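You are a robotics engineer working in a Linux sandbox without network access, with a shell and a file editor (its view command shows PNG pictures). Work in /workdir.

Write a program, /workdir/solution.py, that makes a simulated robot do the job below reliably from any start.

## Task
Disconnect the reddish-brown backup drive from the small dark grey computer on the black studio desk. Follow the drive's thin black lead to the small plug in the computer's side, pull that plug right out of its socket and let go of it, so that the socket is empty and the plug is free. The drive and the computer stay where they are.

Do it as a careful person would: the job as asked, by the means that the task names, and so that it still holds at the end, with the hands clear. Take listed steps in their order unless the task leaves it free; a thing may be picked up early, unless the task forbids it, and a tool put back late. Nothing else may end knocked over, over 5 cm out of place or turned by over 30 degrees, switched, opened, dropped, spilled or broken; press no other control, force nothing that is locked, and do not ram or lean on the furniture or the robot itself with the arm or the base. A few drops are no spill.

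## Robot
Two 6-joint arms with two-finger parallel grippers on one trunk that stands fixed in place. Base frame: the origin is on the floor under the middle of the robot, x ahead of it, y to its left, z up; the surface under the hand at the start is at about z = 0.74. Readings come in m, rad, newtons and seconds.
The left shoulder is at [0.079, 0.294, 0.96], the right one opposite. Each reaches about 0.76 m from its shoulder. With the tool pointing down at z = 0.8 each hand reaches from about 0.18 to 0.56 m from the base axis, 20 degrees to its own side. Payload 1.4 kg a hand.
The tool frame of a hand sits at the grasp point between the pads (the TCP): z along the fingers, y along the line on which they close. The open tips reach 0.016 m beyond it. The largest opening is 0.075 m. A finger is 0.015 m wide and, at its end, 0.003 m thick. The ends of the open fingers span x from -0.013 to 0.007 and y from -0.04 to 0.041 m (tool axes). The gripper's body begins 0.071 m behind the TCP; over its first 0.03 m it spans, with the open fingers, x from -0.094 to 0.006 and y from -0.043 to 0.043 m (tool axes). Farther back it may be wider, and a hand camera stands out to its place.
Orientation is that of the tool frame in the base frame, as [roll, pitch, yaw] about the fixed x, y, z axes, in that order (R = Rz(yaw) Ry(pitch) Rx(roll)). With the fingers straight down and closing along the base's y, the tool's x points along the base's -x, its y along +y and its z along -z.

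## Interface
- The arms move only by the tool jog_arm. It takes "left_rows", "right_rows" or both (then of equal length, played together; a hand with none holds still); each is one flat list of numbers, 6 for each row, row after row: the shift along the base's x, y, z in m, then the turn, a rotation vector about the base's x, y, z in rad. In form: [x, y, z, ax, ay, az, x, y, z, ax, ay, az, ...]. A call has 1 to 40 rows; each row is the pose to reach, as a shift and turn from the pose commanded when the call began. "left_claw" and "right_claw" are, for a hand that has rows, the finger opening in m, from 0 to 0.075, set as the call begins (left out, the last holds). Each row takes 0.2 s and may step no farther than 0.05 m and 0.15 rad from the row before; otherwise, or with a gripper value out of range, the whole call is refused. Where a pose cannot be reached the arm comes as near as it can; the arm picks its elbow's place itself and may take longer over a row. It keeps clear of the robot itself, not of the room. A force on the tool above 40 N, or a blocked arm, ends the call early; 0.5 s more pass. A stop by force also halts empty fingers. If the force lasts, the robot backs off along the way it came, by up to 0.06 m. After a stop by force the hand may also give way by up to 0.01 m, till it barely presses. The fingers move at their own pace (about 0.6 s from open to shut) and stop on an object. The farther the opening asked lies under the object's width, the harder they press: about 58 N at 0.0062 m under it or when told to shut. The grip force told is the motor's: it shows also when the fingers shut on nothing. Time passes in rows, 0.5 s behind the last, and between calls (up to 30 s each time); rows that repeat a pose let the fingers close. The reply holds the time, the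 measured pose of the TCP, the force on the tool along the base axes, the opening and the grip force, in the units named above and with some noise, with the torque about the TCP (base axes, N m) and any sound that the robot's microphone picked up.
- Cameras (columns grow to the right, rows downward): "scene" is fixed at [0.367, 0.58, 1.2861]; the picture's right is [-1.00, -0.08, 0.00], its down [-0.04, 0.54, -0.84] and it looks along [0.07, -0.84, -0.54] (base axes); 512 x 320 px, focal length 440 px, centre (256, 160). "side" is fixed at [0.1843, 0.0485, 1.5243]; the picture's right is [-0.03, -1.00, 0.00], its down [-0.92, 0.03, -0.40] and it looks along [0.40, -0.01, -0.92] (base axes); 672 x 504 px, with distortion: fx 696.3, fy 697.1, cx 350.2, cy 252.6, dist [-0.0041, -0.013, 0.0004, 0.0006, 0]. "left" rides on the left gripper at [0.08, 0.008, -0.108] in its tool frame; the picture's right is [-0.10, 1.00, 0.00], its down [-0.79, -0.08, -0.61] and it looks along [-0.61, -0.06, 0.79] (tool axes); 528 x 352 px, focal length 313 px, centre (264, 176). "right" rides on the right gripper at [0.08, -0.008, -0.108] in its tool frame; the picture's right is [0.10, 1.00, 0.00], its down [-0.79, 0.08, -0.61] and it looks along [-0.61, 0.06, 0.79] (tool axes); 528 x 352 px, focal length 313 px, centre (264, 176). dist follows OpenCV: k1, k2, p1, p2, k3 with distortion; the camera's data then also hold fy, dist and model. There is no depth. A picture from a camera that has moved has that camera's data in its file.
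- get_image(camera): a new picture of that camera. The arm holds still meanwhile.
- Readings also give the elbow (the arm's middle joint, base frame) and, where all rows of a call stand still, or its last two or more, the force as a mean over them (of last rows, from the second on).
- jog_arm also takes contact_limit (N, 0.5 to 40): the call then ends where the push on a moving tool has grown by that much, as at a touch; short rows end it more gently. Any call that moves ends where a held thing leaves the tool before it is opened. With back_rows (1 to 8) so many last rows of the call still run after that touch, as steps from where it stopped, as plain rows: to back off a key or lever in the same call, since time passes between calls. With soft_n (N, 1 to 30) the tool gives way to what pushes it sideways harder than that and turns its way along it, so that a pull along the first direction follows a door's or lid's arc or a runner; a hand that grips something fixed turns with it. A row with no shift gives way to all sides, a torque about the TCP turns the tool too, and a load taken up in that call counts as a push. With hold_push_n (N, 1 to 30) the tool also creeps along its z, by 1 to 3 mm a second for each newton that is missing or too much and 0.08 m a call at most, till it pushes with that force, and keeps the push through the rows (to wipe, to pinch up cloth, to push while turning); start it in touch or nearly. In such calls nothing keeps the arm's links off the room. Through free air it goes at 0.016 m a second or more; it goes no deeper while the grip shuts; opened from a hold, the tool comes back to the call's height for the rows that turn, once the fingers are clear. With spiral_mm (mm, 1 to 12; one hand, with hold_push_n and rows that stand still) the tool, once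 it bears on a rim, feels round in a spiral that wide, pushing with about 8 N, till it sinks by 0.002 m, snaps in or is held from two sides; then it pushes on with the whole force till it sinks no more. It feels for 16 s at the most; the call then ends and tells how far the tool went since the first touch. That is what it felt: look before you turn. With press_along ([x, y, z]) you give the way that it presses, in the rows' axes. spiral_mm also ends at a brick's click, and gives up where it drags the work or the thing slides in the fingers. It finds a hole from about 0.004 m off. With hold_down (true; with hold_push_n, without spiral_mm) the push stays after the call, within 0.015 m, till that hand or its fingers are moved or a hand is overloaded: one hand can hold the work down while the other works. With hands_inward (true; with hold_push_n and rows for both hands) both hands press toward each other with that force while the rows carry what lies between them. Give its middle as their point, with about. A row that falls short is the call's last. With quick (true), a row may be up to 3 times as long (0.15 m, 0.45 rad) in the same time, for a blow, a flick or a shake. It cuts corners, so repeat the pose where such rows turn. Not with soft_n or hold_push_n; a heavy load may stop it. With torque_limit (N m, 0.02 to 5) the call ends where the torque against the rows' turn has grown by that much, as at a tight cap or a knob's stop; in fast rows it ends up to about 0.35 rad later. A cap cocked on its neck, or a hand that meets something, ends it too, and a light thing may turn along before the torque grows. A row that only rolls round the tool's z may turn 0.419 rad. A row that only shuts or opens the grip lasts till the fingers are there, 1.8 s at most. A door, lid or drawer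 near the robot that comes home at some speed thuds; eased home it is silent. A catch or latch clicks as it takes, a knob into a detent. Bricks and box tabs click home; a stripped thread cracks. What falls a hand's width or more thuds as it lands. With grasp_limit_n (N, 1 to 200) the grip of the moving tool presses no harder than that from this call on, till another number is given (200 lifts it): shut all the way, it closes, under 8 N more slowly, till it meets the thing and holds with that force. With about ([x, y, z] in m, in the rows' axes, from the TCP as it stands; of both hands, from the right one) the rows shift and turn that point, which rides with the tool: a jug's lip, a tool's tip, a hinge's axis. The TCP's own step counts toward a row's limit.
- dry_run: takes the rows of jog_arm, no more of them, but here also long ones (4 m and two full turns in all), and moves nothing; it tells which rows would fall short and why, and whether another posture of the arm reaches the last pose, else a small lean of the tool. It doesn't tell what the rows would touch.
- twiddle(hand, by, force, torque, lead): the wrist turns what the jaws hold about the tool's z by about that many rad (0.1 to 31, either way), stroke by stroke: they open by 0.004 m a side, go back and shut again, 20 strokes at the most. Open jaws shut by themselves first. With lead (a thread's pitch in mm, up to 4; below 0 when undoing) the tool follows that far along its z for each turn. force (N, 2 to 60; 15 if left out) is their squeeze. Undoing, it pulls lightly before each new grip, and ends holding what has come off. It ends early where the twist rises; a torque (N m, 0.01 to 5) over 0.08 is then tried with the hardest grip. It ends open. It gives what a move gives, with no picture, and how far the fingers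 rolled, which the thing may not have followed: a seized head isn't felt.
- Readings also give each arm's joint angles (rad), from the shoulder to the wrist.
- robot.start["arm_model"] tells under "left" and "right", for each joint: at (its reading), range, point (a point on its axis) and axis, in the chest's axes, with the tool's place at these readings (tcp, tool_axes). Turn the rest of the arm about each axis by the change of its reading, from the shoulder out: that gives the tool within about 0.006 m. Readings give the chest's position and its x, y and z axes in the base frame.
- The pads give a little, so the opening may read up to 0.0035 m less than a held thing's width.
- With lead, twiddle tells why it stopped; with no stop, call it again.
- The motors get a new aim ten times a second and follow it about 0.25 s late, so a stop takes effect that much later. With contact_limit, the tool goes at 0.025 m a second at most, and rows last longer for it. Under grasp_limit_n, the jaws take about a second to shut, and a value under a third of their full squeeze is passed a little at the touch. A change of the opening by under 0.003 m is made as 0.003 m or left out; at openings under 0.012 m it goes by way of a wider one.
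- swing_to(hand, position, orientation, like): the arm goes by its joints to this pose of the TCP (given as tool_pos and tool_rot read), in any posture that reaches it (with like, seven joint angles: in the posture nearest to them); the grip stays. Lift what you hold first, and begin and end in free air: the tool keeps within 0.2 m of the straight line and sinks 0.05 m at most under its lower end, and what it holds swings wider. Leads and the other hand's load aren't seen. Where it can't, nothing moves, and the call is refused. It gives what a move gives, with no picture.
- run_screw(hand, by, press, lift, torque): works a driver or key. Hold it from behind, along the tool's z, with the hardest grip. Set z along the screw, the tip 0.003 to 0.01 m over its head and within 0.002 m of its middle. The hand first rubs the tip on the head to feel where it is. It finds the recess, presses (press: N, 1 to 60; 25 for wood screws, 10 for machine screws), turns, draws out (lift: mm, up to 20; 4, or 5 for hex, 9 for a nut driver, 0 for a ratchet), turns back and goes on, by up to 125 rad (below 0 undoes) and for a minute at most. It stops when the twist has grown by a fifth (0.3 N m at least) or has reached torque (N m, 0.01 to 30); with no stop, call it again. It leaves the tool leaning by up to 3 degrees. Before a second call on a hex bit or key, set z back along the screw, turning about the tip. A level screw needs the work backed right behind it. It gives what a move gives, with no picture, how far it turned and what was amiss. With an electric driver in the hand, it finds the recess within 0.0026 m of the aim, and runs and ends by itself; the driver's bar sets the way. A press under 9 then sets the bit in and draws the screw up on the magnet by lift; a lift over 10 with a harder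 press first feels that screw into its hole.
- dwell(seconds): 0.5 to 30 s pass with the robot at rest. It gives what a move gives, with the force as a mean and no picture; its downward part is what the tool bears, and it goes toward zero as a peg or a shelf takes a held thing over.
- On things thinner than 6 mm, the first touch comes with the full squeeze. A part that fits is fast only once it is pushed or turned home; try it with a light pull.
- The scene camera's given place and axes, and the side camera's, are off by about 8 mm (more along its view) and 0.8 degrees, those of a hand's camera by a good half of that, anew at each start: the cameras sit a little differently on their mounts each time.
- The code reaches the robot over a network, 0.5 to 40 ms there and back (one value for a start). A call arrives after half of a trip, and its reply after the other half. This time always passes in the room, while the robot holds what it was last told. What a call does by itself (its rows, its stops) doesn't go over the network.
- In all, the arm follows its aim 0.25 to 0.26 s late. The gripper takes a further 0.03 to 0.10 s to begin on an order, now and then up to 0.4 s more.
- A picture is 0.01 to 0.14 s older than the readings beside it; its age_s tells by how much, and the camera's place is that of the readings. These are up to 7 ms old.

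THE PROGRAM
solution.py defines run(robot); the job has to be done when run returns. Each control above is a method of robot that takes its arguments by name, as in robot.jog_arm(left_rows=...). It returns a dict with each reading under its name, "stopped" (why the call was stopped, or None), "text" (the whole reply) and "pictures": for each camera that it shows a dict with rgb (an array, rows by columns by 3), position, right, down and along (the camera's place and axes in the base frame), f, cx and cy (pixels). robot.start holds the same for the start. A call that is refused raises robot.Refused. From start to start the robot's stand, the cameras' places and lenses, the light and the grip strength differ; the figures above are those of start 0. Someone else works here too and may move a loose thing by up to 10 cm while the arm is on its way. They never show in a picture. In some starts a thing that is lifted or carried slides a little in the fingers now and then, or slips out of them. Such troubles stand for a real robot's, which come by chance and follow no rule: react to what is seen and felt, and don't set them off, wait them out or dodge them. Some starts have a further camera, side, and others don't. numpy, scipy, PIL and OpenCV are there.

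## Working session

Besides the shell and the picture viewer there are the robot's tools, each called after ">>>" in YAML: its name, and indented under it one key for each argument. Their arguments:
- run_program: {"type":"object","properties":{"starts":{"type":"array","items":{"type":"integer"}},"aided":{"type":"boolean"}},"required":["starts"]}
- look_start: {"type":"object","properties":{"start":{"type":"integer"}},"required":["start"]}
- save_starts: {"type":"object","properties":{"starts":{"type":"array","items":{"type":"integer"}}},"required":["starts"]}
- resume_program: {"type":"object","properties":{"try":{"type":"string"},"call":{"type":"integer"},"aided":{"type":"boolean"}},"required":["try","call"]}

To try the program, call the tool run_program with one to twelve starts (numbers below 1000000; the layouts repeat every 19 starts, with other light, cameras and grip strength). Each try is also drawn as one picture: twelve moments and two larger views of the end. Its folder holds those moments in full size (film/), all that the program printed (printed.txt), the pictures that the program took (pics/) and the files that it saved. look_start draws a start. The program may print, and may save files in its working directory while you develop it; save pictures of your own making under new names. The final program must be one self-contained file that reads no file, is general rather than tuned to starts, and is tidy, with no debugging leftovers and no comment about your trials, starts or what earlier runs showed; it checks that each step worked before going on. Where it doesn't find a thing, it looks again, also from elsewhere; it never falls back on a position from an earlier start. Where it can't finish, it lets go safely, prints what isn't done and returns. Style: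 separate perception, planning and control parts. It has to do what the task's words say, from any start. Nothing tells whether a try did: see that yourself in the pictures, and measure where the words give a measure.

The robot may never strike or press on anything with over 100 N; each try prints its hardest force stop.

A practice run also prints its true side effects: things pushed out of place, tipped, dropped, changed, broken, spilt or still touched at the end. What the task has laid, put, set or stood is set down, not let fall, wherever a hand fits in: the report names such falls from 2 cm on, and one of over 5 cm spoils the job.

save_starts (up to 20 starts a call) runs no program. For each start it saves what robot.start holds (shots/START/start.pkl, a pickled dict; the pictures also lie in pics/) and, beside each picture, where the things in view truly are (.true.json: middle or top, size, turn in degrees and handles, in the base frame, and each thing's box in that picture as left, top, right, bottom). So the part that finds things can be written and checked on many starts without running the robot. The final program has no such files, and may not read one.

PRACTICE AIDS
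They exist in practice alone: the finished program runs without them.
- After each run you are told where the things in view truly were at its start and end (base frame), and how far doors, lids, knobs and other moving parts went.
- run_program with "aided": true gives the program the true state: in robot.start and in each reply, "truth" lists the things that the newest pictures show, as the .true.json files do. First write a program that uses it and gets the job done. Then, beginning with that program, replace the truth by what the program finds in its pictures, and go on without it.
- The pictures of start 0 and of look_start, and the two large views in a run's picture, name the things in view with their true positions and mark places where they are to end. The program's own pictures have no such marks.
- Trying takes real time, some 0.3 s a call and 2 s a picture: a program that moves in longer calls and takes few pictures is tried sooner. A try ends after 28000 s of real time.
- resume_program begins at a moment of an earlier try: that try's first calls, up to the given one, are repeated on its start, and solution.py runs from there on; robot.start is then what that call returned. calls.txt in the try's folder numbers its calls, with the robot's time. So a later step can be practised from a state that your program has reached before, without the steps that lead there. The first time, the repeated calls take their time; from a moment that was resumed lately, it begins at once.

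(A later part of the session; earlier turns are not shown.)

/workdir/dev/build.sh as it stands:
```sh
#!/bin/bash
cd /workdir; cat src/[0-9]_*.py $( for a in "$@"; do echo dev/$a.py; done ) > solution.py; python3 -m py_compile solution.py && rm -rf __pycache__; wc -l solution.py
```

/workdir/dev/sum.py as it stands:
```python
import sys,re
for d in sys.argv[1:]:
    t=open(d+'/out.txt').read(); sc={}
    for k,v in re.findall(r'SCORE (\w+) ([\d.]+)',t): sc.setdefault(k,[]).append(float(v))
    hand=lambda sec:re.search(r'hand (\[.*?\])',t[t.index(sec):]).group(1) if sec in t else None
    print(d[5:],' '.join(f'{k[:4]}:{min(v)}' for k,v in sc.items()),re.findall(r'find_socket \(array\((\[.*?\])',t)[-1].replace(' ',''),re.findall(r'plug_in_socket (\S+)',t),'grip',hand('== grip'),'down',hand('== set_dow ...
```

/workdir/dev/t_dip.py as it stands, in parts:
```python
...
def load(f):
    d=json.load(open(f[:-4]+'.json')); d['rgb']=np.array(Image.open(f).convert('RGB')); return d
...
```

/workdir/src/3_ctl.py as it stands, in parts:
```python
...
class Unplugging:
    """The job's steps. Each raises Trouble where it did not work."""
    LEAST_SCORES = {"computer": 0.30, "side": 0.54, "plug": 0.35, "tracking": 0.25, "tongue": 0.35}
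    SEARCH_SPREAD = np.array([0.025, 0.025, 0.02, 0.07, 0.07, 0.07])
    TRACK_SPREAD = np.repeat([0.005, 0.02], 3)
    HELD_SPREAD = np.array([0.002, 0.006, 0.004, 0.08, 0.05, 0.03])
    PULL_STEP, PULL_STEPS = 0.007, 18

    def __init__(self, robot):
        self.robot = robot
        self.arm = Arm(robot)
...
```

>>> run_program:
  starts: [102,104,107,19,206,207]

```text
start 102: the program ran to its end; ended at 41 s after 27 calls; force stops 0; side effects: none; picture: runs/015_start102/film.png
truly, at the start (base frame, m): backup drive plug middle [0.535, -0.018, 0.79], turned 81.0 degrees; typing key g middle [0.366, 0.177, 0.753], slid to -0.0 (shut 0.0, open 0.002); typing key b middle [0.346, 0.171, 0.753], slid to -0.0 (shut 0.0, open 0.002); typing key v middle [0.346, 0.192, 0.753], slid to -0.0 (shut 0.0, open 0.002); typing key h middle [0.366, 0.155, 0.753], slid to -0.0 (shut 0.0, open 0.002); typing key f middle [0.366, 0.198, 0.753], slid to -0.0 (shut 0.0, open 0.002); typing key n middle [0.346, 0.149, 0.753], slid to -0.0 (shut 0.0, open 0.002); typing key t middle [0.386, 0.183, 0.753], slid to -0.0 (shut 0.0, open 0.002); typing key y middle [0.386, 0.161, 0.753], slid to -0.0 (shut 0.0, open 0.002); space bar middle [0.325, 0.16, 0.753], slid to -0.0 (shut 0.0, open 0.003); typing key c middle [0.346, 0.214, 0.753], slid to -0.0 (shut 0.0, open 0.002); typing key r middle [0.386, 0.204, 0.753], slid to -0.0 (shut 0.0, open 0.002); typing key j middle [0.366, 0.134, 0.753], slid to -0.0 (shut 0.0, open 0.002); typing key d middle [0.366, 0.22, 0.753], slid to -0.0 (shut 0.0, open 0.002); typing key u middle [0.386, 0.14, 0.753], slid to -0.0 (shut 0.0, open 0.002); typing key m middle [0.346, 0.128, 0.753], slid to -0.0 (shut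 0.0, open 0.002)
truly, at the end (base frame, m): backup drive plug middle [0.58, -0.003, 0.748], turned 152.0 degrees; space bar middle [0.325, 0.16, 0.753], slid to -0.0 (shut 0.0, open 0.003); typing key c middle [0.346, 0.214, 0.753], slid to -0.0 (shut 0.0, open 0.002); typing key v middle [0.346, 0.192, 0.753], slid to -0.0 (shut 0.0, open 0.002); typing key x middle [0.346, 0.235, 0.753], slid to -0.0 (shut 0.0, open 0.002); typing key b middle [0.346, 0.171, 0.753], slid to -0.0 (shut 0.0, open 0.002); typing key z middle [0.346, 0.257, 0.753], slid to -0.0 (shut 0.0, open 0.002); typing key d middle [0.366, 0.22, 0.753], slid to -0.0 (shut 0.0, open 0.002); typing key f middle [0.366, 0.198, 0.753], slid to -0.0 (shut 0.0, open 0.002); typing key n middle [0.346, 0.149, 0.753], slid to -0.0 (shut 0.0, open 0.002); typing key s middle [0.366, 0.241, 0.753], slid to -0.0 (shut 0.0, open 0.002); typing key g middle [0.366, 0.177, 0.753], slid to -0.0 (shut 0.0, open 0.002); typing key a middle [0.366, 0.263, 0.753], slid to -0.0 (shut 0.0, open 0.002); typing key h middle [0.366, 0.155, 0.753], slid to -0.0 (shut 0.0, open 0.002); typing key m middle [0.346, 0.128, 0.753], slid to -0.0 (shut 0.0, open 0.002); typing key r middle [0.386, 0.204, 0.753], slid to -0.0 (shut 0.0, open 0.002)
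truly, parts that move: typing key g slides from 0 (shut) to 2 (open) mm: -0 at the start, -0 to -0 on the way, -0 at the end; typing key b slides from 0 (shut) to 2 (open) mm: -0 at the start, -0 to -0 on the way, -0 at the end; typing key v slides from 0 (shut) to 2 (open) mm: -0 at the start, -0 to -0 on the way, -0 at the end; typing key h slides from 0 (shut) to 2 (open) mm: -0 at the start, -0 to -0 on the way, -0 at the end; typing key f slides from 0 (shut) to 2 (open) mm: -0 at the start, -0 to -0 on the way, -0 at the end; typing key n slides from 0 (shut) to 2 (open) mm: -0 at the start, -0 to -0 on the way, -0 at the end; typing key t slides from 0 (shut) to 2 (open) mm: -0 at the start, -0 to -0 on the way, -0 at the end; typing key y slides from 0 (shut) to 2 (open) mm: -0 at the start, -0 to -0 on the way, -0 at the end
The socket is empty and the plug is free.

start 104: the program ran to its end; ended at 46 s after 31 calls; force stops 0; side effects: none; picture: runs/015_start104/film.png
truly, at the start (base frame, m): backup drive plug middle [0.535, 0.032, 0.79], turned 81.0 degrees; space bar middle [0.325, 0.21, 0.753], slid to -0.0 (shut 0.0, open 0.003); typing key b middle [0.346, 0.221, 0.753], slid to -0.0 (shut 0.0, open 0.002); typing key n middle [0.346, 0.199, 0.753], slid to -0.0 (shut 0.0, open 0.002); typing key v middle [0.346, 0.242, 0.753], slid to -0.0 (shut 0.0, open 0.002); typing key h middle [0.366, 0.205, 0.753], slid to -0.0 (shut 0.0, open 0.002); typing key m middle [0.346, 0.178, 0.753], slid to -0.0 (shut 0.0, open 0.002); typing key g middle [0.366, 0.227, 0.753], slid to -0.0 (shut 0.0, open 0.002); typing key j middle [0.366, 0.184, 0.753], slid to -0.0 (shut 0.0, open 0.002); typing key f middle [0.366, 0.248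, 0.753], slid to -0.0 (shut 0.0, open 0.002); typing key c middle [0.346, 0.264, 0.753], slid to -0.0 (shut 0.0, open 0.002); typing key y middle [0.386, 0.211, 0.753], slid to -0.0 (shut 0.0, open 0.002); typing key comma middle [0.346, 0.156, 0.753], slid to -0.0 (shut 0.0, open 0.002); typing key u middle [0.386, 0.19, 0.753], slid to -0.0 (shut 0.0, open 0.002); typing key t middle [0.386, 0.233, 0.753], slid to -0.0 (shut 0.0, open 0.002); typing key k middle [0.366, 0.162, 0.753], slid to -0.0 (shut 0.0, open 0.002)
truly, at the end (base frame, m): backup drive plug middle [0.578, 0.042, 0.748], turned 158.0 degrees; trackpad middle [0.368, -0.225, 0.744], turned -93.0 degrees; lock key middle [0.4, 0.005, 0.753], slid to -0.0 (shut 0.0, open 0.003); computer middle [0.57, -0.1, 0.797], turned -90.0 degrees; backup drive middle [0.61, -0.12, 0.912], turned -90.0 degrees; space bar middle [0.325, 0.21, 0.753], slid to -0.0 (shut 0.0, open 0.003); enter key middle [0.357, 0.05, 0.753], slid to -0.0 (shut 0.0, open 0.003); typing key n middle [0.346, 0.199, 0.753], slid to -0.0 (shut 0.0, open 0.002); typing key b middle [0.346, 0.221, 0.753], slid to -0.0 (shut 0.0, open 0.002); typing key m middle [0.346, 0.178, 0.753], slid to -0.0 (shut 0.0, open 0.002); typing key v middle [0.346, 0.242, 0.753], slid to -0.0 (shut 0.0, open 0.002); typing key comma middle [0.346, 0.156, 0.753], slid to -0.0 (shut 0.0, open 0.002); typing key c middle [0.346, 0.264, 0.753], slid to -0.0 (shut 0.0, open 0.002); typing key h middle [0.366, 0.205, 0.753], slid to -0.0 (shut 0.0, open 0.002); typing key g middle [0.366, 0.227, 0.753], slid to -0.0 (shut 0.0, open 0.002); typing key j middle [0.366, 0.184, 0.753], slid to -0.0 (shut 0.0, open 0.002)
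truly, parts that move: space bar slides from 0 (shut) to 3 (open) mm: -0 at the start, -0 to -0 on the way, -0 at the end; typing key b slides from 0 (shut) to 2 (open) mm: -0 at the start, -0 to -0 on the way, -0 at the end; typing key n slides from 0 (shut) to 2 (open) mm: -0 at the start, -0 to -0 on the way, -0 at the end; typing key v slides from 0 (shut) to 2 (open) mm: -0 at the start, -0 to -0 on the way, -0 at the end; typing key h slides from 0 (shut) to 2 (open) mm: -0 at the start, -0 to -0 on the way, -0 at the end; typing key m slides from 0 (shut) to 2 (open) mm: -0 at the start, -0 to -0 on the way, -0 at the end; typing key g slides from 0 (shut) to 2 (open) mm: -0 at the start, -0 to -0 on the way, -0 at the end; typing key j slides from 0 (shut) to 2 (open) mm: -0 at the start, -0 to -0 on the way, -0 at the end
The socket is empty and the plug is free.

start 107: the program ran to its end; ended at 45 s after 30 calls; force stops 0; side effects: none; picture: runs/015_start107/film.png
truly, at the start (base frame, m): backup drive plug middle [0.535, -0.018, 0.79], turned 81.0 degrees; space bar middle [0.325, 0.16, 0.753], slid to -0.0 (shut 0.0, open 0.003); typing key m middle [0.346, 0.128, 0.753], slid to -0.0 (shut 0.0, open 0.002); typing key n middle [0.346, 0.149, 0.753], slid to -0.0 (shut 0.0, open 0.002); typing key comma middle [0.346, 0.106, 0.753], slid to -0.0 (shut 0.0, open 0.002); typing key b middle [0.346, 0.171, 0.753], slid to -0.0 (shut 0.0, open 0.002); typing key j middle [0.366, 0.134, 0.753], slid to -0.0 (shut 0.0, open 0.002); typing key full stop middle [0.346, 0.085, 0.753], slid to -0.0 (shut 0.0, open 0.002); typing key k middle [0.366, 0.112, 0.753], slid to -0.0 (shut 0.0, open 0.002); trackpad middle [0.368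, -0.275, 0.744], turned -93.0 degrees; typing key h middle [0.366, 0.155, 0.753], slid to -0.0 (shut 0.0, open 0.002); typing key l middle [0.366, 0.091, 0.753], slid to -0.0 (shut 0.0, open 0.002); typing key v middle [0.346, 0.192, 0.753], slid to -0.0 (shut 0.0, open 0.002); backup start button middle [0.576, -0.22, 0.889], slid to -0.0 (shut 0.0, open 0.003); typing key g middle [0.366, 0.177, 0.753], slid to -0.0 (shut 0.0, open 0.002); typing key solidus middle [0.346, 0.063, 0.753], slid to -0.0 (shut 0.0, open 0.002)
truly, at the end (base frame, m): backup drive plug middle [0.579, -0.008, 0.748], turned 165.0 degrees; trackpad middle [0.368, -0.275, 0.744], turned -93.0 degrees; backup start button middle [0.576, -0.22, 0.889], slid to -0.0 (shut 0.0, open 0.003); space bar middle [0.325, 0.16, 0.753], slid to -0.0 (shut 0.0, open 0.003); typing key v middle [0.346, 0.192, 0.753], slid to -0.0 (shut 0.0, open 0.002); typing key b middle [0.346, 0.171, 0.753], slid to -0.0 (shut 0.0, open 0.002); typing key z middle [0.346, 0.257, 0.753], slid to -0.0 (shut 0.0, open 0.002); typing key d middle [0.366, 0.22, 0.753], slid to -0.0 (shut 0.0, open 0.002); typing key f middle [0.366, 0.198, 0.753], slid to -0.0 (shut 0.0, open 0.002); typing key n middle [0.346, 0.149, 0.753], slid to -0.0 (shut 0.0, open 0.002); lock key middle [0.4, -0.045, 0.753], slid to -0.0 (shut 0.0, open 0.003); typing key s middle [0.366, 0.241, 0.753], slid to -0.0 (shut 0.0, open 0.002); typing key g middle [0.366, 0.177, 0.753], slid to -0.0 (shut 0.0, open 0.002); typing key a middle [0.366, 0.263, 0.753], slid to -0.0 (shut 0.0, open 0.002); typing key h middle [0.366, 0.155, 0.753], slid to -0.0 (shut 0.0, open 0.002); typing key m middle [0.346, 0.128, 0.753], slid to -0.0 (shut 0.0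, open 0.002)
truly, parts that move: space bar slides from 0 (shut) to 3 (open) mm: -0 at the start, -0 to -0 on the way, -0 at the end; typing key m slides from 0 (shut) to 2 (open) mm: -0 at the start, -0 to -0 on the way, -0 at the end; typing key n slides from 0 (shut) to 2 (open) mm: -0 at the start, -0 to -0 on the way, -0 at the end; typing key comma slides from 0 (shut) to 2 (open) mm: -0 at the start, -0 to -0 on the way, -0 at the end; typing key b slides from 0 (shut) to 2 (open) mm: -0 at the start, -0 to -0 on the way, -0 at the end; typing key j slides from 0 (shut) to 2 (open) mm: -0 at the start, -0 to -0 on the way, -0 at the end; typing key full stop slides from 0 (shut) to 2 (open) mm: -0 at the start, -0 to -0 on the way, -0 at the end; typing key k slides from 0 (shut) to 2 (open) mm: -0 at the start, -0 to -0 on the way, -0 at the end
The socket is empty and the plug is free.

start 19: the program ran to its end; ended at 42 s after 28 calls; force stops 0; side effects: none; picture: runs/015_start19/film.png
truly, at the start (base frame, m): backup drive plug middle [0.535, 0.032, 0.79], turned 81.0 degrees; typing key full stop middle [0.346, 0.135, 0.753], slid to -0.0 (shut 0.0, open 0.002); typing key comma middle [0.346, 0.156, 0.753], slid to -0.0 (shut 0.0, open 0.002); typing key solidus middle [0.346, 0.113, 0.753], slid to -0.0 (shut 0.0, open 0.002); typing key m middle [0.346, 0.178, 0.753], slid to -0.0 (shut 0.0, open 0.002); typing key l middle [0.366, 0.141, 0.753], slid to -0.0 (shut 0.0, open 0.002); typing key k middle [0.366, 0.162, 0.753], slid to -0.0 (shut 0.0, open 0.002); typing key semicolon middle [0.366, 0.119, 0.753], slid to -0.0 (shut 0.0, open 0.002); space bar middle [0.325, 0.21, 0.753], slid to -0.0 (shut 0.0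, open 0.003); typing key n middle [0.346, 0.199, 0.753], slid to -0.0 (shut 0.0, open 0.002); typing key j middle [0.366, 0.184, 0.753], slid to -0.0 (shut 0.0, open 0.002); typing key o middle [0.386, 0.147, 0.753], slid to -0.0 (shut 0.0, open 0.002); typing key p middle [0.386, 0.125, 0.753], slid to -0.0 (shut 0.0, open 0.002); computer keyboard middle [0.365, 0.16, 0.745], turned -90.0 degrees; typing key i middle [0.386, 0.168, 0.753], slid to -0.0 (shut 0.0, open 0.002); typing key h middle [0.366, 0.205, 0.753], slid to -0.0 (shut 0.0, open 0.002)
truly, at the end (base frame, m): backup drive plug middle [0.572, 0.049, 0.748], turned 147.0 degrees; space bar middle [0.325, 0.21, 0.753], slid to -0.0 (shut 0.0, open 0.003); typing key b middle [0.346, 0.221, 0.753], slid to -0.0 (shut 0.0, open 0.002); typing key n middle [0.346, 0.199, 0.753], slid to -0.0 (shut 0.0, open 0.002); typing key v middle [0.346, 0.242, 0.753], slid to -0.0 (shut 0.0, open 0.002); typing key m middle [0.346, 0.178, 0.753], slid to -0.0 (shut 0.0, open 0.002); typing key c middle [0.346, 0.264, 0.753], slid to -0.0 (shut 0.0, open 0.002); typing key comma middle [0.346, 0.156, 0.753], slid to -0.0 (shut 0.0, open 0.002); typing key h middle [0.366, 0.205, 0.753], slid to -0.0 (shut 0.0, open 0.002); typing key g middle [0.366, 0.227, 0.753], slid to -0.0 (shut 0.0, open 0.002); typing key j middle [0.366, 0.184, 0.753], slid to -0.0 (shut 0.0, open 0.002); typing key f middle [0.366, 0.248, 0.753], slid to -0.0 (shut 0.0, open 0.002); typing key x middle [0.346, 0.285, 0.753], slid to -0.0 (shut 0.0, open 0.002); typing key full stop middle [0.346, 0.135, 0.753], slid to -0.0 (shut 0.0, open 0.002); typing key k middle [0.366, 0.162, 0.753], slid to -0.0 (shut 0.0, open 0.002); typing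 key d middle [0.366, 0.27, 0.753], slid to -0.0 (shut 0.0, open 0.002)
truly, parts that move: typing key full stop slides from 0 (shut) to 2 (open) mm: -0 at the start, -0 to -0 on the way, -0 at the end; typing key comma slides from 0 (shut) to 2 (open) mm: -0 at the start, -0 to -0 on the way, -0 at the end; typing key solidus slides from 0 (shut) to 2 (open) mm: -0 at the start, -0 to -0 on the way, -0 at the end; typing key m slides from 0 (shut) to 2 (open) mm: -0 at the start, -0 to -0 on the way, -0 at the end; typing key l slides from 0 (shut) to 2 (open) mm: -0 at the start, -0 to -0 on the way, -0 at the end; typing key k slides from 0 (shut) to 2 (open) mm: -0 at the start, -0 to -0 on the way, -0 at the end; typing key semicolon slides from 0 (shut) to 2 (open) mm: -0 at the start, -0 to -0 on the way, -0 at the end; space bar slides from 0 (shut) to 3 (open) mm: -0 at the start, -0 to -0 on the way, -0 at the end
The socket is empty and the plug is free.

start 206: the program ran to its end; ended at 43 s after 28 calls; force stops 0; side effects: none; picture: runs/015_start206/film.png
truly, at the start (base frame, m): backup drive plug middle [0.485, -0.018, 0.79], turned 81.0 degrees; backup start button middle [0.526, -0.22, 0.889], slid to -0.0 (shut 0.0, open 0.003); backup drive middle [0.56, -0.17, 0.912], turned -90.0 degrees; trackpad middle [0.318, -0.275, 0.744], turned -93.0 degrees; typing key k middle [0.316, 0.112, 0.753], slid to -0.0 (shut 0.0, open 0.002); typing key comma middle [0.296, 0.106, 0.753], slid to -0.0 (shut 0.0, open 0.002); typing key m middle [0.296, 0.128, 0.753], slid to -0.0 (shut 0.0, open 0.002); typing key j middle [0.316, 0.134, 0.753], slid to -0.0 (shut 0.0, open 0.002); typing key l middle [0.316, 0.091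, 0.753], slid to -0.0 (shut 0.0, open 0.002); typing key i middle [0.336, 0.118, 0.753], slid to -0.0 (shut 0.0, open 0.002); typing key o middle [0.336, 0.097, 0.753], slid to -0.0 (shut 0.0, open 0.002); typing key full stop middle [0.296, 0.085, 0.753], slid to -0.0 (shut 0.0, open 0.002); typing key u middle [0.336, 0.14, 0.753], slid to -0.0 (shut 0.0, open 0.002); typing key n middle [0.296, 0.149, 0.753], slid to -0.0 (shut 0.0, open 0.002); typing key h middle [0.316, 0.155, 0.753], slid to -0.0 (shut 0.0, open 0.002); typing key semicolon middle [0.316, 0.069, 0.753], slid to -0.0 (shut 0.0, open 0.002)
truly, at the end (base frame, m): backup drive plug middle [0.527, 0.0, 0.748], turned 143.0 degrees; backup start button middle [0.526, -0.22, 0.889], slid to -0.0 (shut 0.0, open 0.003); backup drive middle [0.56, -0.17, 0.912], turned -90.0 degrees; trackpad middle [0.318, -0.275, 0.744], turned -93.0 degrees; typing key c middle [0.296, 0.214, 0.753], slid to -0.0 (shut 0.0, open 0.002); typing key v middle [0.296, 0.192, 0.753], slid to -0.0 (shut 0.0, open 0.002); typing key x middle [0.296, 0.235, 0.753], slid to -0.0 (shut 0.0, open 0.002); typing key b middle [0.296, 0.171, 0.753], slid to -0.0 (shut 0.0, open 0.002); typing key f middle [0.316, 0.198, 0.753], slid to -0.0 (shut 0.0, open 0.002); typing key d middle [0.316, 0.22, 0.753], slid to -0.0 (shut 0.0, open 0.002); space bar middle [0.275, 0.16, 0.753], slid to -0.0 (shut 0.0, open 0.003); typing key g middle [0.316, 0.177, 0.753], slid to -0.0 (shut 0.0, open 0.002); typing key s middle [0.316, 0.241, 0.753], slid to -0.0 (shut 0.0, open 0.002); typing key z middle [0.296, 0.257, 0.753], slid to -0.0 (shut 0.0, open 0.002); typing key n middle [0.296, 0.149, 0.753], slid to -0.0 (shut 0.0, open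 0.002); typing key r middle [0.336, 0.204, 0.753], slid to -0.0 (shut 0.0, open 0.002)
truly, parts that move: backup start button slides from 0 (shut) to 3 (open) mm: -0 at the start, -0 to -0 on the way, -0 at the end; typing key k slides from 0 (shut) to 2 (open) mm: -0 at the start, -0 to -0 on the way, -0 at the end; typing key comma slides from 0 (shut) to 2 (open) mm: -0 at the start, -0 to -0 on the way, -0 at the end; typing key m slides from 0 (shut) to 2 (open) mm: -0 at the start, -0 to -0 on the way, -0 at the end; typing key j slides from 0 (shut) to 2 (open) mm: -0 at the start, -0 to -0 on the way, -0 at the end; typing key l slides from 0 (shut) to 2 (open) mm: -0 at the start, -0 to -0 on the way, -0 at the end; typing key i slides from 0 (shut) to 2 (open) mm: -0 at the start, -0 to -0 on the way, -0 at the end; typing key o slides from 0 (shut) to 2 (open) mm: -0 at the start, -0 to -0 on the way, -0 at the end
The socket is empty and the plug is free.

start 207: the program ran to its end; ended at 42 s after 28 calls; force stops 0; side effects: none; picture: runs/015_start207/film.png
truly, at the start (base frame, m): backup drive plug middle [0.485, -0.018, 0.79], turned 81.0 degrees; lock key middle [0.35, -0.045, 0.753], slid to -0.0 (shut 0.0, open 0.003); computer middle [0.52, -0.15, 0.797], turned -90.0 degrees; backup drive middle [0.56, -0.17, 0.912], turned -90.0 degrees; trackpad middle [0.318, -0.275, 0.744], turned -93.0 degrees; enter key middle [0.307, 0.0, 0.753], slid to -0.0 (shut 0.0, open 0.003); backup drive lead middle [0.534, -0.004, 0.827]; typing key right square bracket middle [0.336, 0.032, 0.753], slid to -0.0 (shut 0.0, open 0.002); typing key equals sign middle [0.356, 0.038, 0.753], slid to -0.0 (shut 0.0, open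 0.002); typing key left square bracket middle [0.336, 0.054, 0.753], slid to -0.0 (shut 0.0, open 0.002); typing key m middle [0.296, 0.128, 0.753], slid to -0.0 (shut 0.0, open 0.002); typing key j middle [0.316, 0.134, 0.753], slid to -0.0 (shut 0.0, open 0.002); typing key n middle [0.296, 0.149, 0.753], slid to -0.0 (shut 0.0, open 0.002); typing key h middle [0.316, 0.155, 0.753], slid to -0.0 (shut 0.0, open 0.002); typing key hyphen-minus middle [0.356, 0.06, 0.753], slid to -0.0 (shut 0.0, open 0.002); typing key k middle [0.316, 0.112, 0.753], slid to -0.0 (shut 0.0, open 0.002)
truly, at the end (base frame, m): backup drive plug middle [0.525, -0.002, 0.748], turned 152.0 degrees; lock key middle [0.35, -0.045, 0.753], slid to -0.0 (shut 0.0, open 0.003); computer middle [0.52, -0.15, 0.797], turned -90.0 degrees; backup drive middle [0.56, -0.17, 0.912], turned -90.0 degrees; trackpad middle [0.318, -0.275, 0.744], turned -93.0 degrees; enter key middle [0.307, 0.0, 0.753], slid to -0.0 (shut 0.0, open 0.003); typing key c middle [0.296, 0.214, 0.753], slid to -0.0 (shut 0.0, open 0.002); typing key right square bracket middle [0.336, 0.032, 0.753], slid to -0.0 (shut 0.0, open 0.002); typing key v middle [0.296, 0.192, 0.753], slid to -0.0 (shut 0.0, open 0.002); typing key x middle [0.296, 0.235, 0.753], slid to -0.0 (shut 0.0, open 0.002); typing key b middle [0.296, 0.171, 0.753], slid to -0.0 (shut 0.0, open 0.002); typing key f middle [0.316, 0.198, 0.753], slid to -0.0 (shut 0.0, open 0.002); typing key equals sign middle [0.356, 0.038, 0.753], slid to -0.0 (shut 0.0, open 0.002); typing key d middle [0.316, 0.22, 0.753], slid to -0.0 (shut 0.0, open 0.002); space bar middle [0.275, 0.16, 0.753], slid to -0.0 (shut 0.0, open 0.003); typing key g middle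 [0.316, 0.177, 0.753], slid to -0.0 (shut 0.0, open 0.002)
truly, parts that move: lock key slides from 0 (shut) to 3 (open) mm: -0 at the start, -0 to -0 on the way, -0 at the end; enter key slides from 0 (shut) to 3 (open) mm: -0 at the start, -0 to -0 on the way, -0 at the end; typing key right square bracket slides from 0 (shut) to 2 (open) mm: -0 at the start, -0 to -0 on the way, -0 at the end; typing key equals sign slides from 0 (shut) to 2 (open) mm: -0 at the start, -0 to -0 on the way, -0 at the end; typing key left square bracket slides from 0 (shut) to 2 (open) mm: -0 at the start, -0 to -0 on the way, -0 at the end; typing key m slides from 0 (shut) to 2 (open) mm: -0 at the start, -0 to -0 on the way, -0 at the end; typing key j slides from 0 (shut) to 2 (open) mm: -0 at the start, -0 to -0 on the way, -0 at the end; typing key n slides from 0 (shut) to 2 (open) mm: -0 at the start, -0 to -0 on the way, -0 at the end
The socket is empty and the plug is free.
```

```bash
cd /workdir; python3 dev/sum.py runs/015_*; for s in 104 19; do sed -n '/== pull/,/== socket_is/p' runs/015_start$s/out.txt | grep -v '^     fit' | cut -c1-170 | tail -12; done; cat dev/faults.py
```

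```text
015_start102 comp:0.53 side:0.67 plug:0.55 trac:0.38 tong:0.53 [-36.,0.,50.] ['-0.01', '0.54'] grip [-35.4  22.4  58.7] down [10.4 44.1 33.7] j5max 1.356
015_start104 comp:0.55 side:0.65 plug:0.48 trac:0.33 tong:0.53 [-35.,0.,50.] ['0.06', '0.43'] grip [-34.8  21.4  54.3] down [ 7.8 42.4 37.1] j5max 1.419
015_start107 comp:0.34 side:0.68 plug:0.62 trac:0.43 tong:0.59 [-36.,0.,50.] ['0.08', '0.62'] grip [-35.3  23.9  59.3] down [ 9.8 45.7 32.3] j5max 1.347
015_start19 comp:0.5 side:0.7 plug:0.49 trac:0.37 tong:0.53 [-36.,0.,50.] ['0.04', '0.5'] grip [-35.4  21.8  54.7] down [ 5.1 41.9 32.9] j5max 1.351
015_start206 comp:0.46 side:0.68 plug:0.45 trac:0.3 tong:0.53 [-36.,0.,50.] ['0.09', '0.4'] grip [-35.3  23.5  57.8] down [ 8.9 41.  34. ] j5max 1.344
015_start207 comp:0.41 side:0.67 plug:0.49 trac:0.38 tong:0.53 [-35.,0.,50.] ['0.02', '0.49'] grip [-34.1  21.2  55.7] down [ 9.5 41.8 35.4] j5max 1.347
   jog [0.3 7.  0. ] 24.9 hand [-33.7  25.   54.1] lean 36 close [-0.1 -1. ] strain [-0.  24.4  0.2] F [4.4, -10.6, -0.2] op 0.0152 j5,7 0.742 1.899
   jog [0.3 7.  0. ] 26.0 hand [-33.7  25.5  53.9] lean 36 close [ 0.  -1.1] strain [ 0.3 30.9  0.4] F [3.3, -12.1, -0.3] op 0.0152 j5,7 0.74 1.894
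   jog [0.3 7.  0. ] 27.2 hand [-33.6  26.   53.8] lean 36 close [ 0.3 -1.3] strain [ 0.5 37.4  0.5] F [2.5, -13.5, -0.1] op 0.0152 j5,7 0.738 1.885
   jog [0.3 7.  0. ] 28.3 hand [-19.8  56.4  69.4] lean 38 close [ 0.3 -5. ] strain [-14.3  14.6 -15.1] F [8.6, -2.5, 0.3] op 0.0152 j5,7 0.74 1.803
   SCORE tongue 0.53
   tongue True
== set_down
   jog [ 39.  -18.  -32.3] 32.6 hand [ 7.8 42.4 37.1] lean 27 close [ 7.3 -8. ] strain [ -2.3  11.7 -15.1] F [-2.7, -0.8, 2.6] op 0.0152 j5,7 0.981 1.717
== let_go
   fingers 34.4 hand [ 3.8 48.3 26.8] lean 25 close [ 7.  -6.4] strain [ -2.3  11.7 -15.1] F [-3.1, 0.5, 2.2] op 0.0361 j5,7 1.004 1.717
   jog [ 0.6 15.  70. ] 36.4 hand [-3.1 67.7 77. ] lean 24 close [ 6.7 -3.6] strain [4.4 7.  4.7] F [-1.1, 0.2, 0.4] op 0.0361 j5,7 1.203 1.689
== socket_is_empty
   jog [-0.  7.  0.] 22.5 hand [-33.8  25.1  54.6] lean 35 close [-0.7 -0. ] strain [-1.7 10.7  0.1] F [4.1, -4.7, 0.3] op 0.0151 j5,7 0.595 1.93
   jog [-0.  7.  0.] 23.6 hand [-33.6  25.9  54.7] lean 35 close [-0.6 -0.3] strain [-1.9 16.9  0. ] F [4.9, -6.1, -0.3] op 0.0151 j5,7 0.588 1.927
   jog [-0.  7.  0.] 24.7 hand [-33.7  26.7  54.6] lean 36 close [-0.3 -0.4] strain [-1.9 23.1  0.1] F [7.4, -8.7, 0.1] op 0.0151 j5,7 0.581 1.922
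   jog [-0.  7.  0.] 25.8 hand [-28.5  44.5  58. ] lean 37 close [ 0.7 -2.2] strain [-7.  12.3 -3.3] F [4.7, -3.0, -0.7] op 0.0151 j5,7 0.576 1.855
   SCORE tongue 0.53
   tongue True
== set_down
   jog [ 39.4  -2.5 -32.7] 30.3 hand [ 5.1 41.9 32.9] lean 26 close [10.6 -4.1] strain [ -1.2  12.1 -10.9] F [-11.0, 0.2, 3.6] op 0.0151 j5,7 1.004 1.653
== let_go
   fingers 32.0 hand [-0.2 48.8 22.6] lean 24 close [10.3 -2.1] strain [ -1.2  12.1 -10.9] F [-7.8, 1.8, 2.2] op 0.0362 j5,7 1.026 1.653
   jog [-0.1 15.  70. ] 34.0 hand [-6.  67.3 72.6] lean 23 close [10.1  0.4] strain [4.6 8.6 9.1] F [1.7, -0.5, -1.9] op 0.0362 j5,7 1.208 1.627
== socket_is_empty
# ---- dev only: injected faults, chosen by the start's first reading ----
_run=run
def run(robot):
    mode=_MODES[tuple(robot.start['left_tool_pos'])]; print('FAULT',mode); done=[]
    G=globals()
    if mode=='noside': robot.start['pictures'].pop('side')
    if mode=='moved':
        f=G['find_computer']
        def g(p):
            c,d,s=f(p)
            if not done: done.append(1); c=Pose(c.rot,c.pos+(0.06,-0.08,0))
            return c,d,s
        G['find_computer']=g
    if mode=='shallow':
        f=G['grasp_pose']
        def g(s):
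            h=f(s)
            if not done: done.append(1); h=Pose(h.rot,h.pos+(0,0.017,0.002))
            return h
        G['grasp_pose']=g
    if mode=='miss':
        f=G['grasp_pose']
        def g(s):
            h=f(s)
            if not done: done.append(1); h=Pose(h.rot,h.pos+(0,0.0,0.02))
            return h
        G['grasp_pose']=g
    if mode=='drop':
        f=Unplugging.tongue_is_clear
        def g(self,h):
            if not done: done.append(1); self.arm.set_fingers(0.026); self.arm.set_fingers(0.0); self.check_grip()
            return f(self,h)
        Unplugging.tongue_is_clear=g
    if mode=='notongue': Unplugging.LEAST_SCORES['tongue']=5
    _run(robot)
_MODES={(0.3689, 0.1395, 0.9341): 'noside', (0.3005, 0.1472, 0.992): 'moved', (0.2598, 0.0874, 0.9959): 'shallow', (0.3139, 0.1145, 0.9594): 'miss', (0.3604, 0.1611, 0.9421): 'drop', (0.3037, 0.1405, 0.9568): 'notongue'}
```

```bash
cd /workdir; sed -i 's/"tracking": 0.25/"tracking": 0.22/' src/3_ctl.py; python3 - <<'E'
import pickle
s=pickle.load(open('shots/107/start.pkl','rb'))
t=open('dev/faults.py').read()
if str(tuple(s['left_tool_pos'])) not in t: open('dev/faults.py','a').write("\n_MODES[%r]='noside'\n"%(tuple(s['left_tool_pos']),))
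E
dev/build.sh debug faults
```

```text
815 solution.py
```

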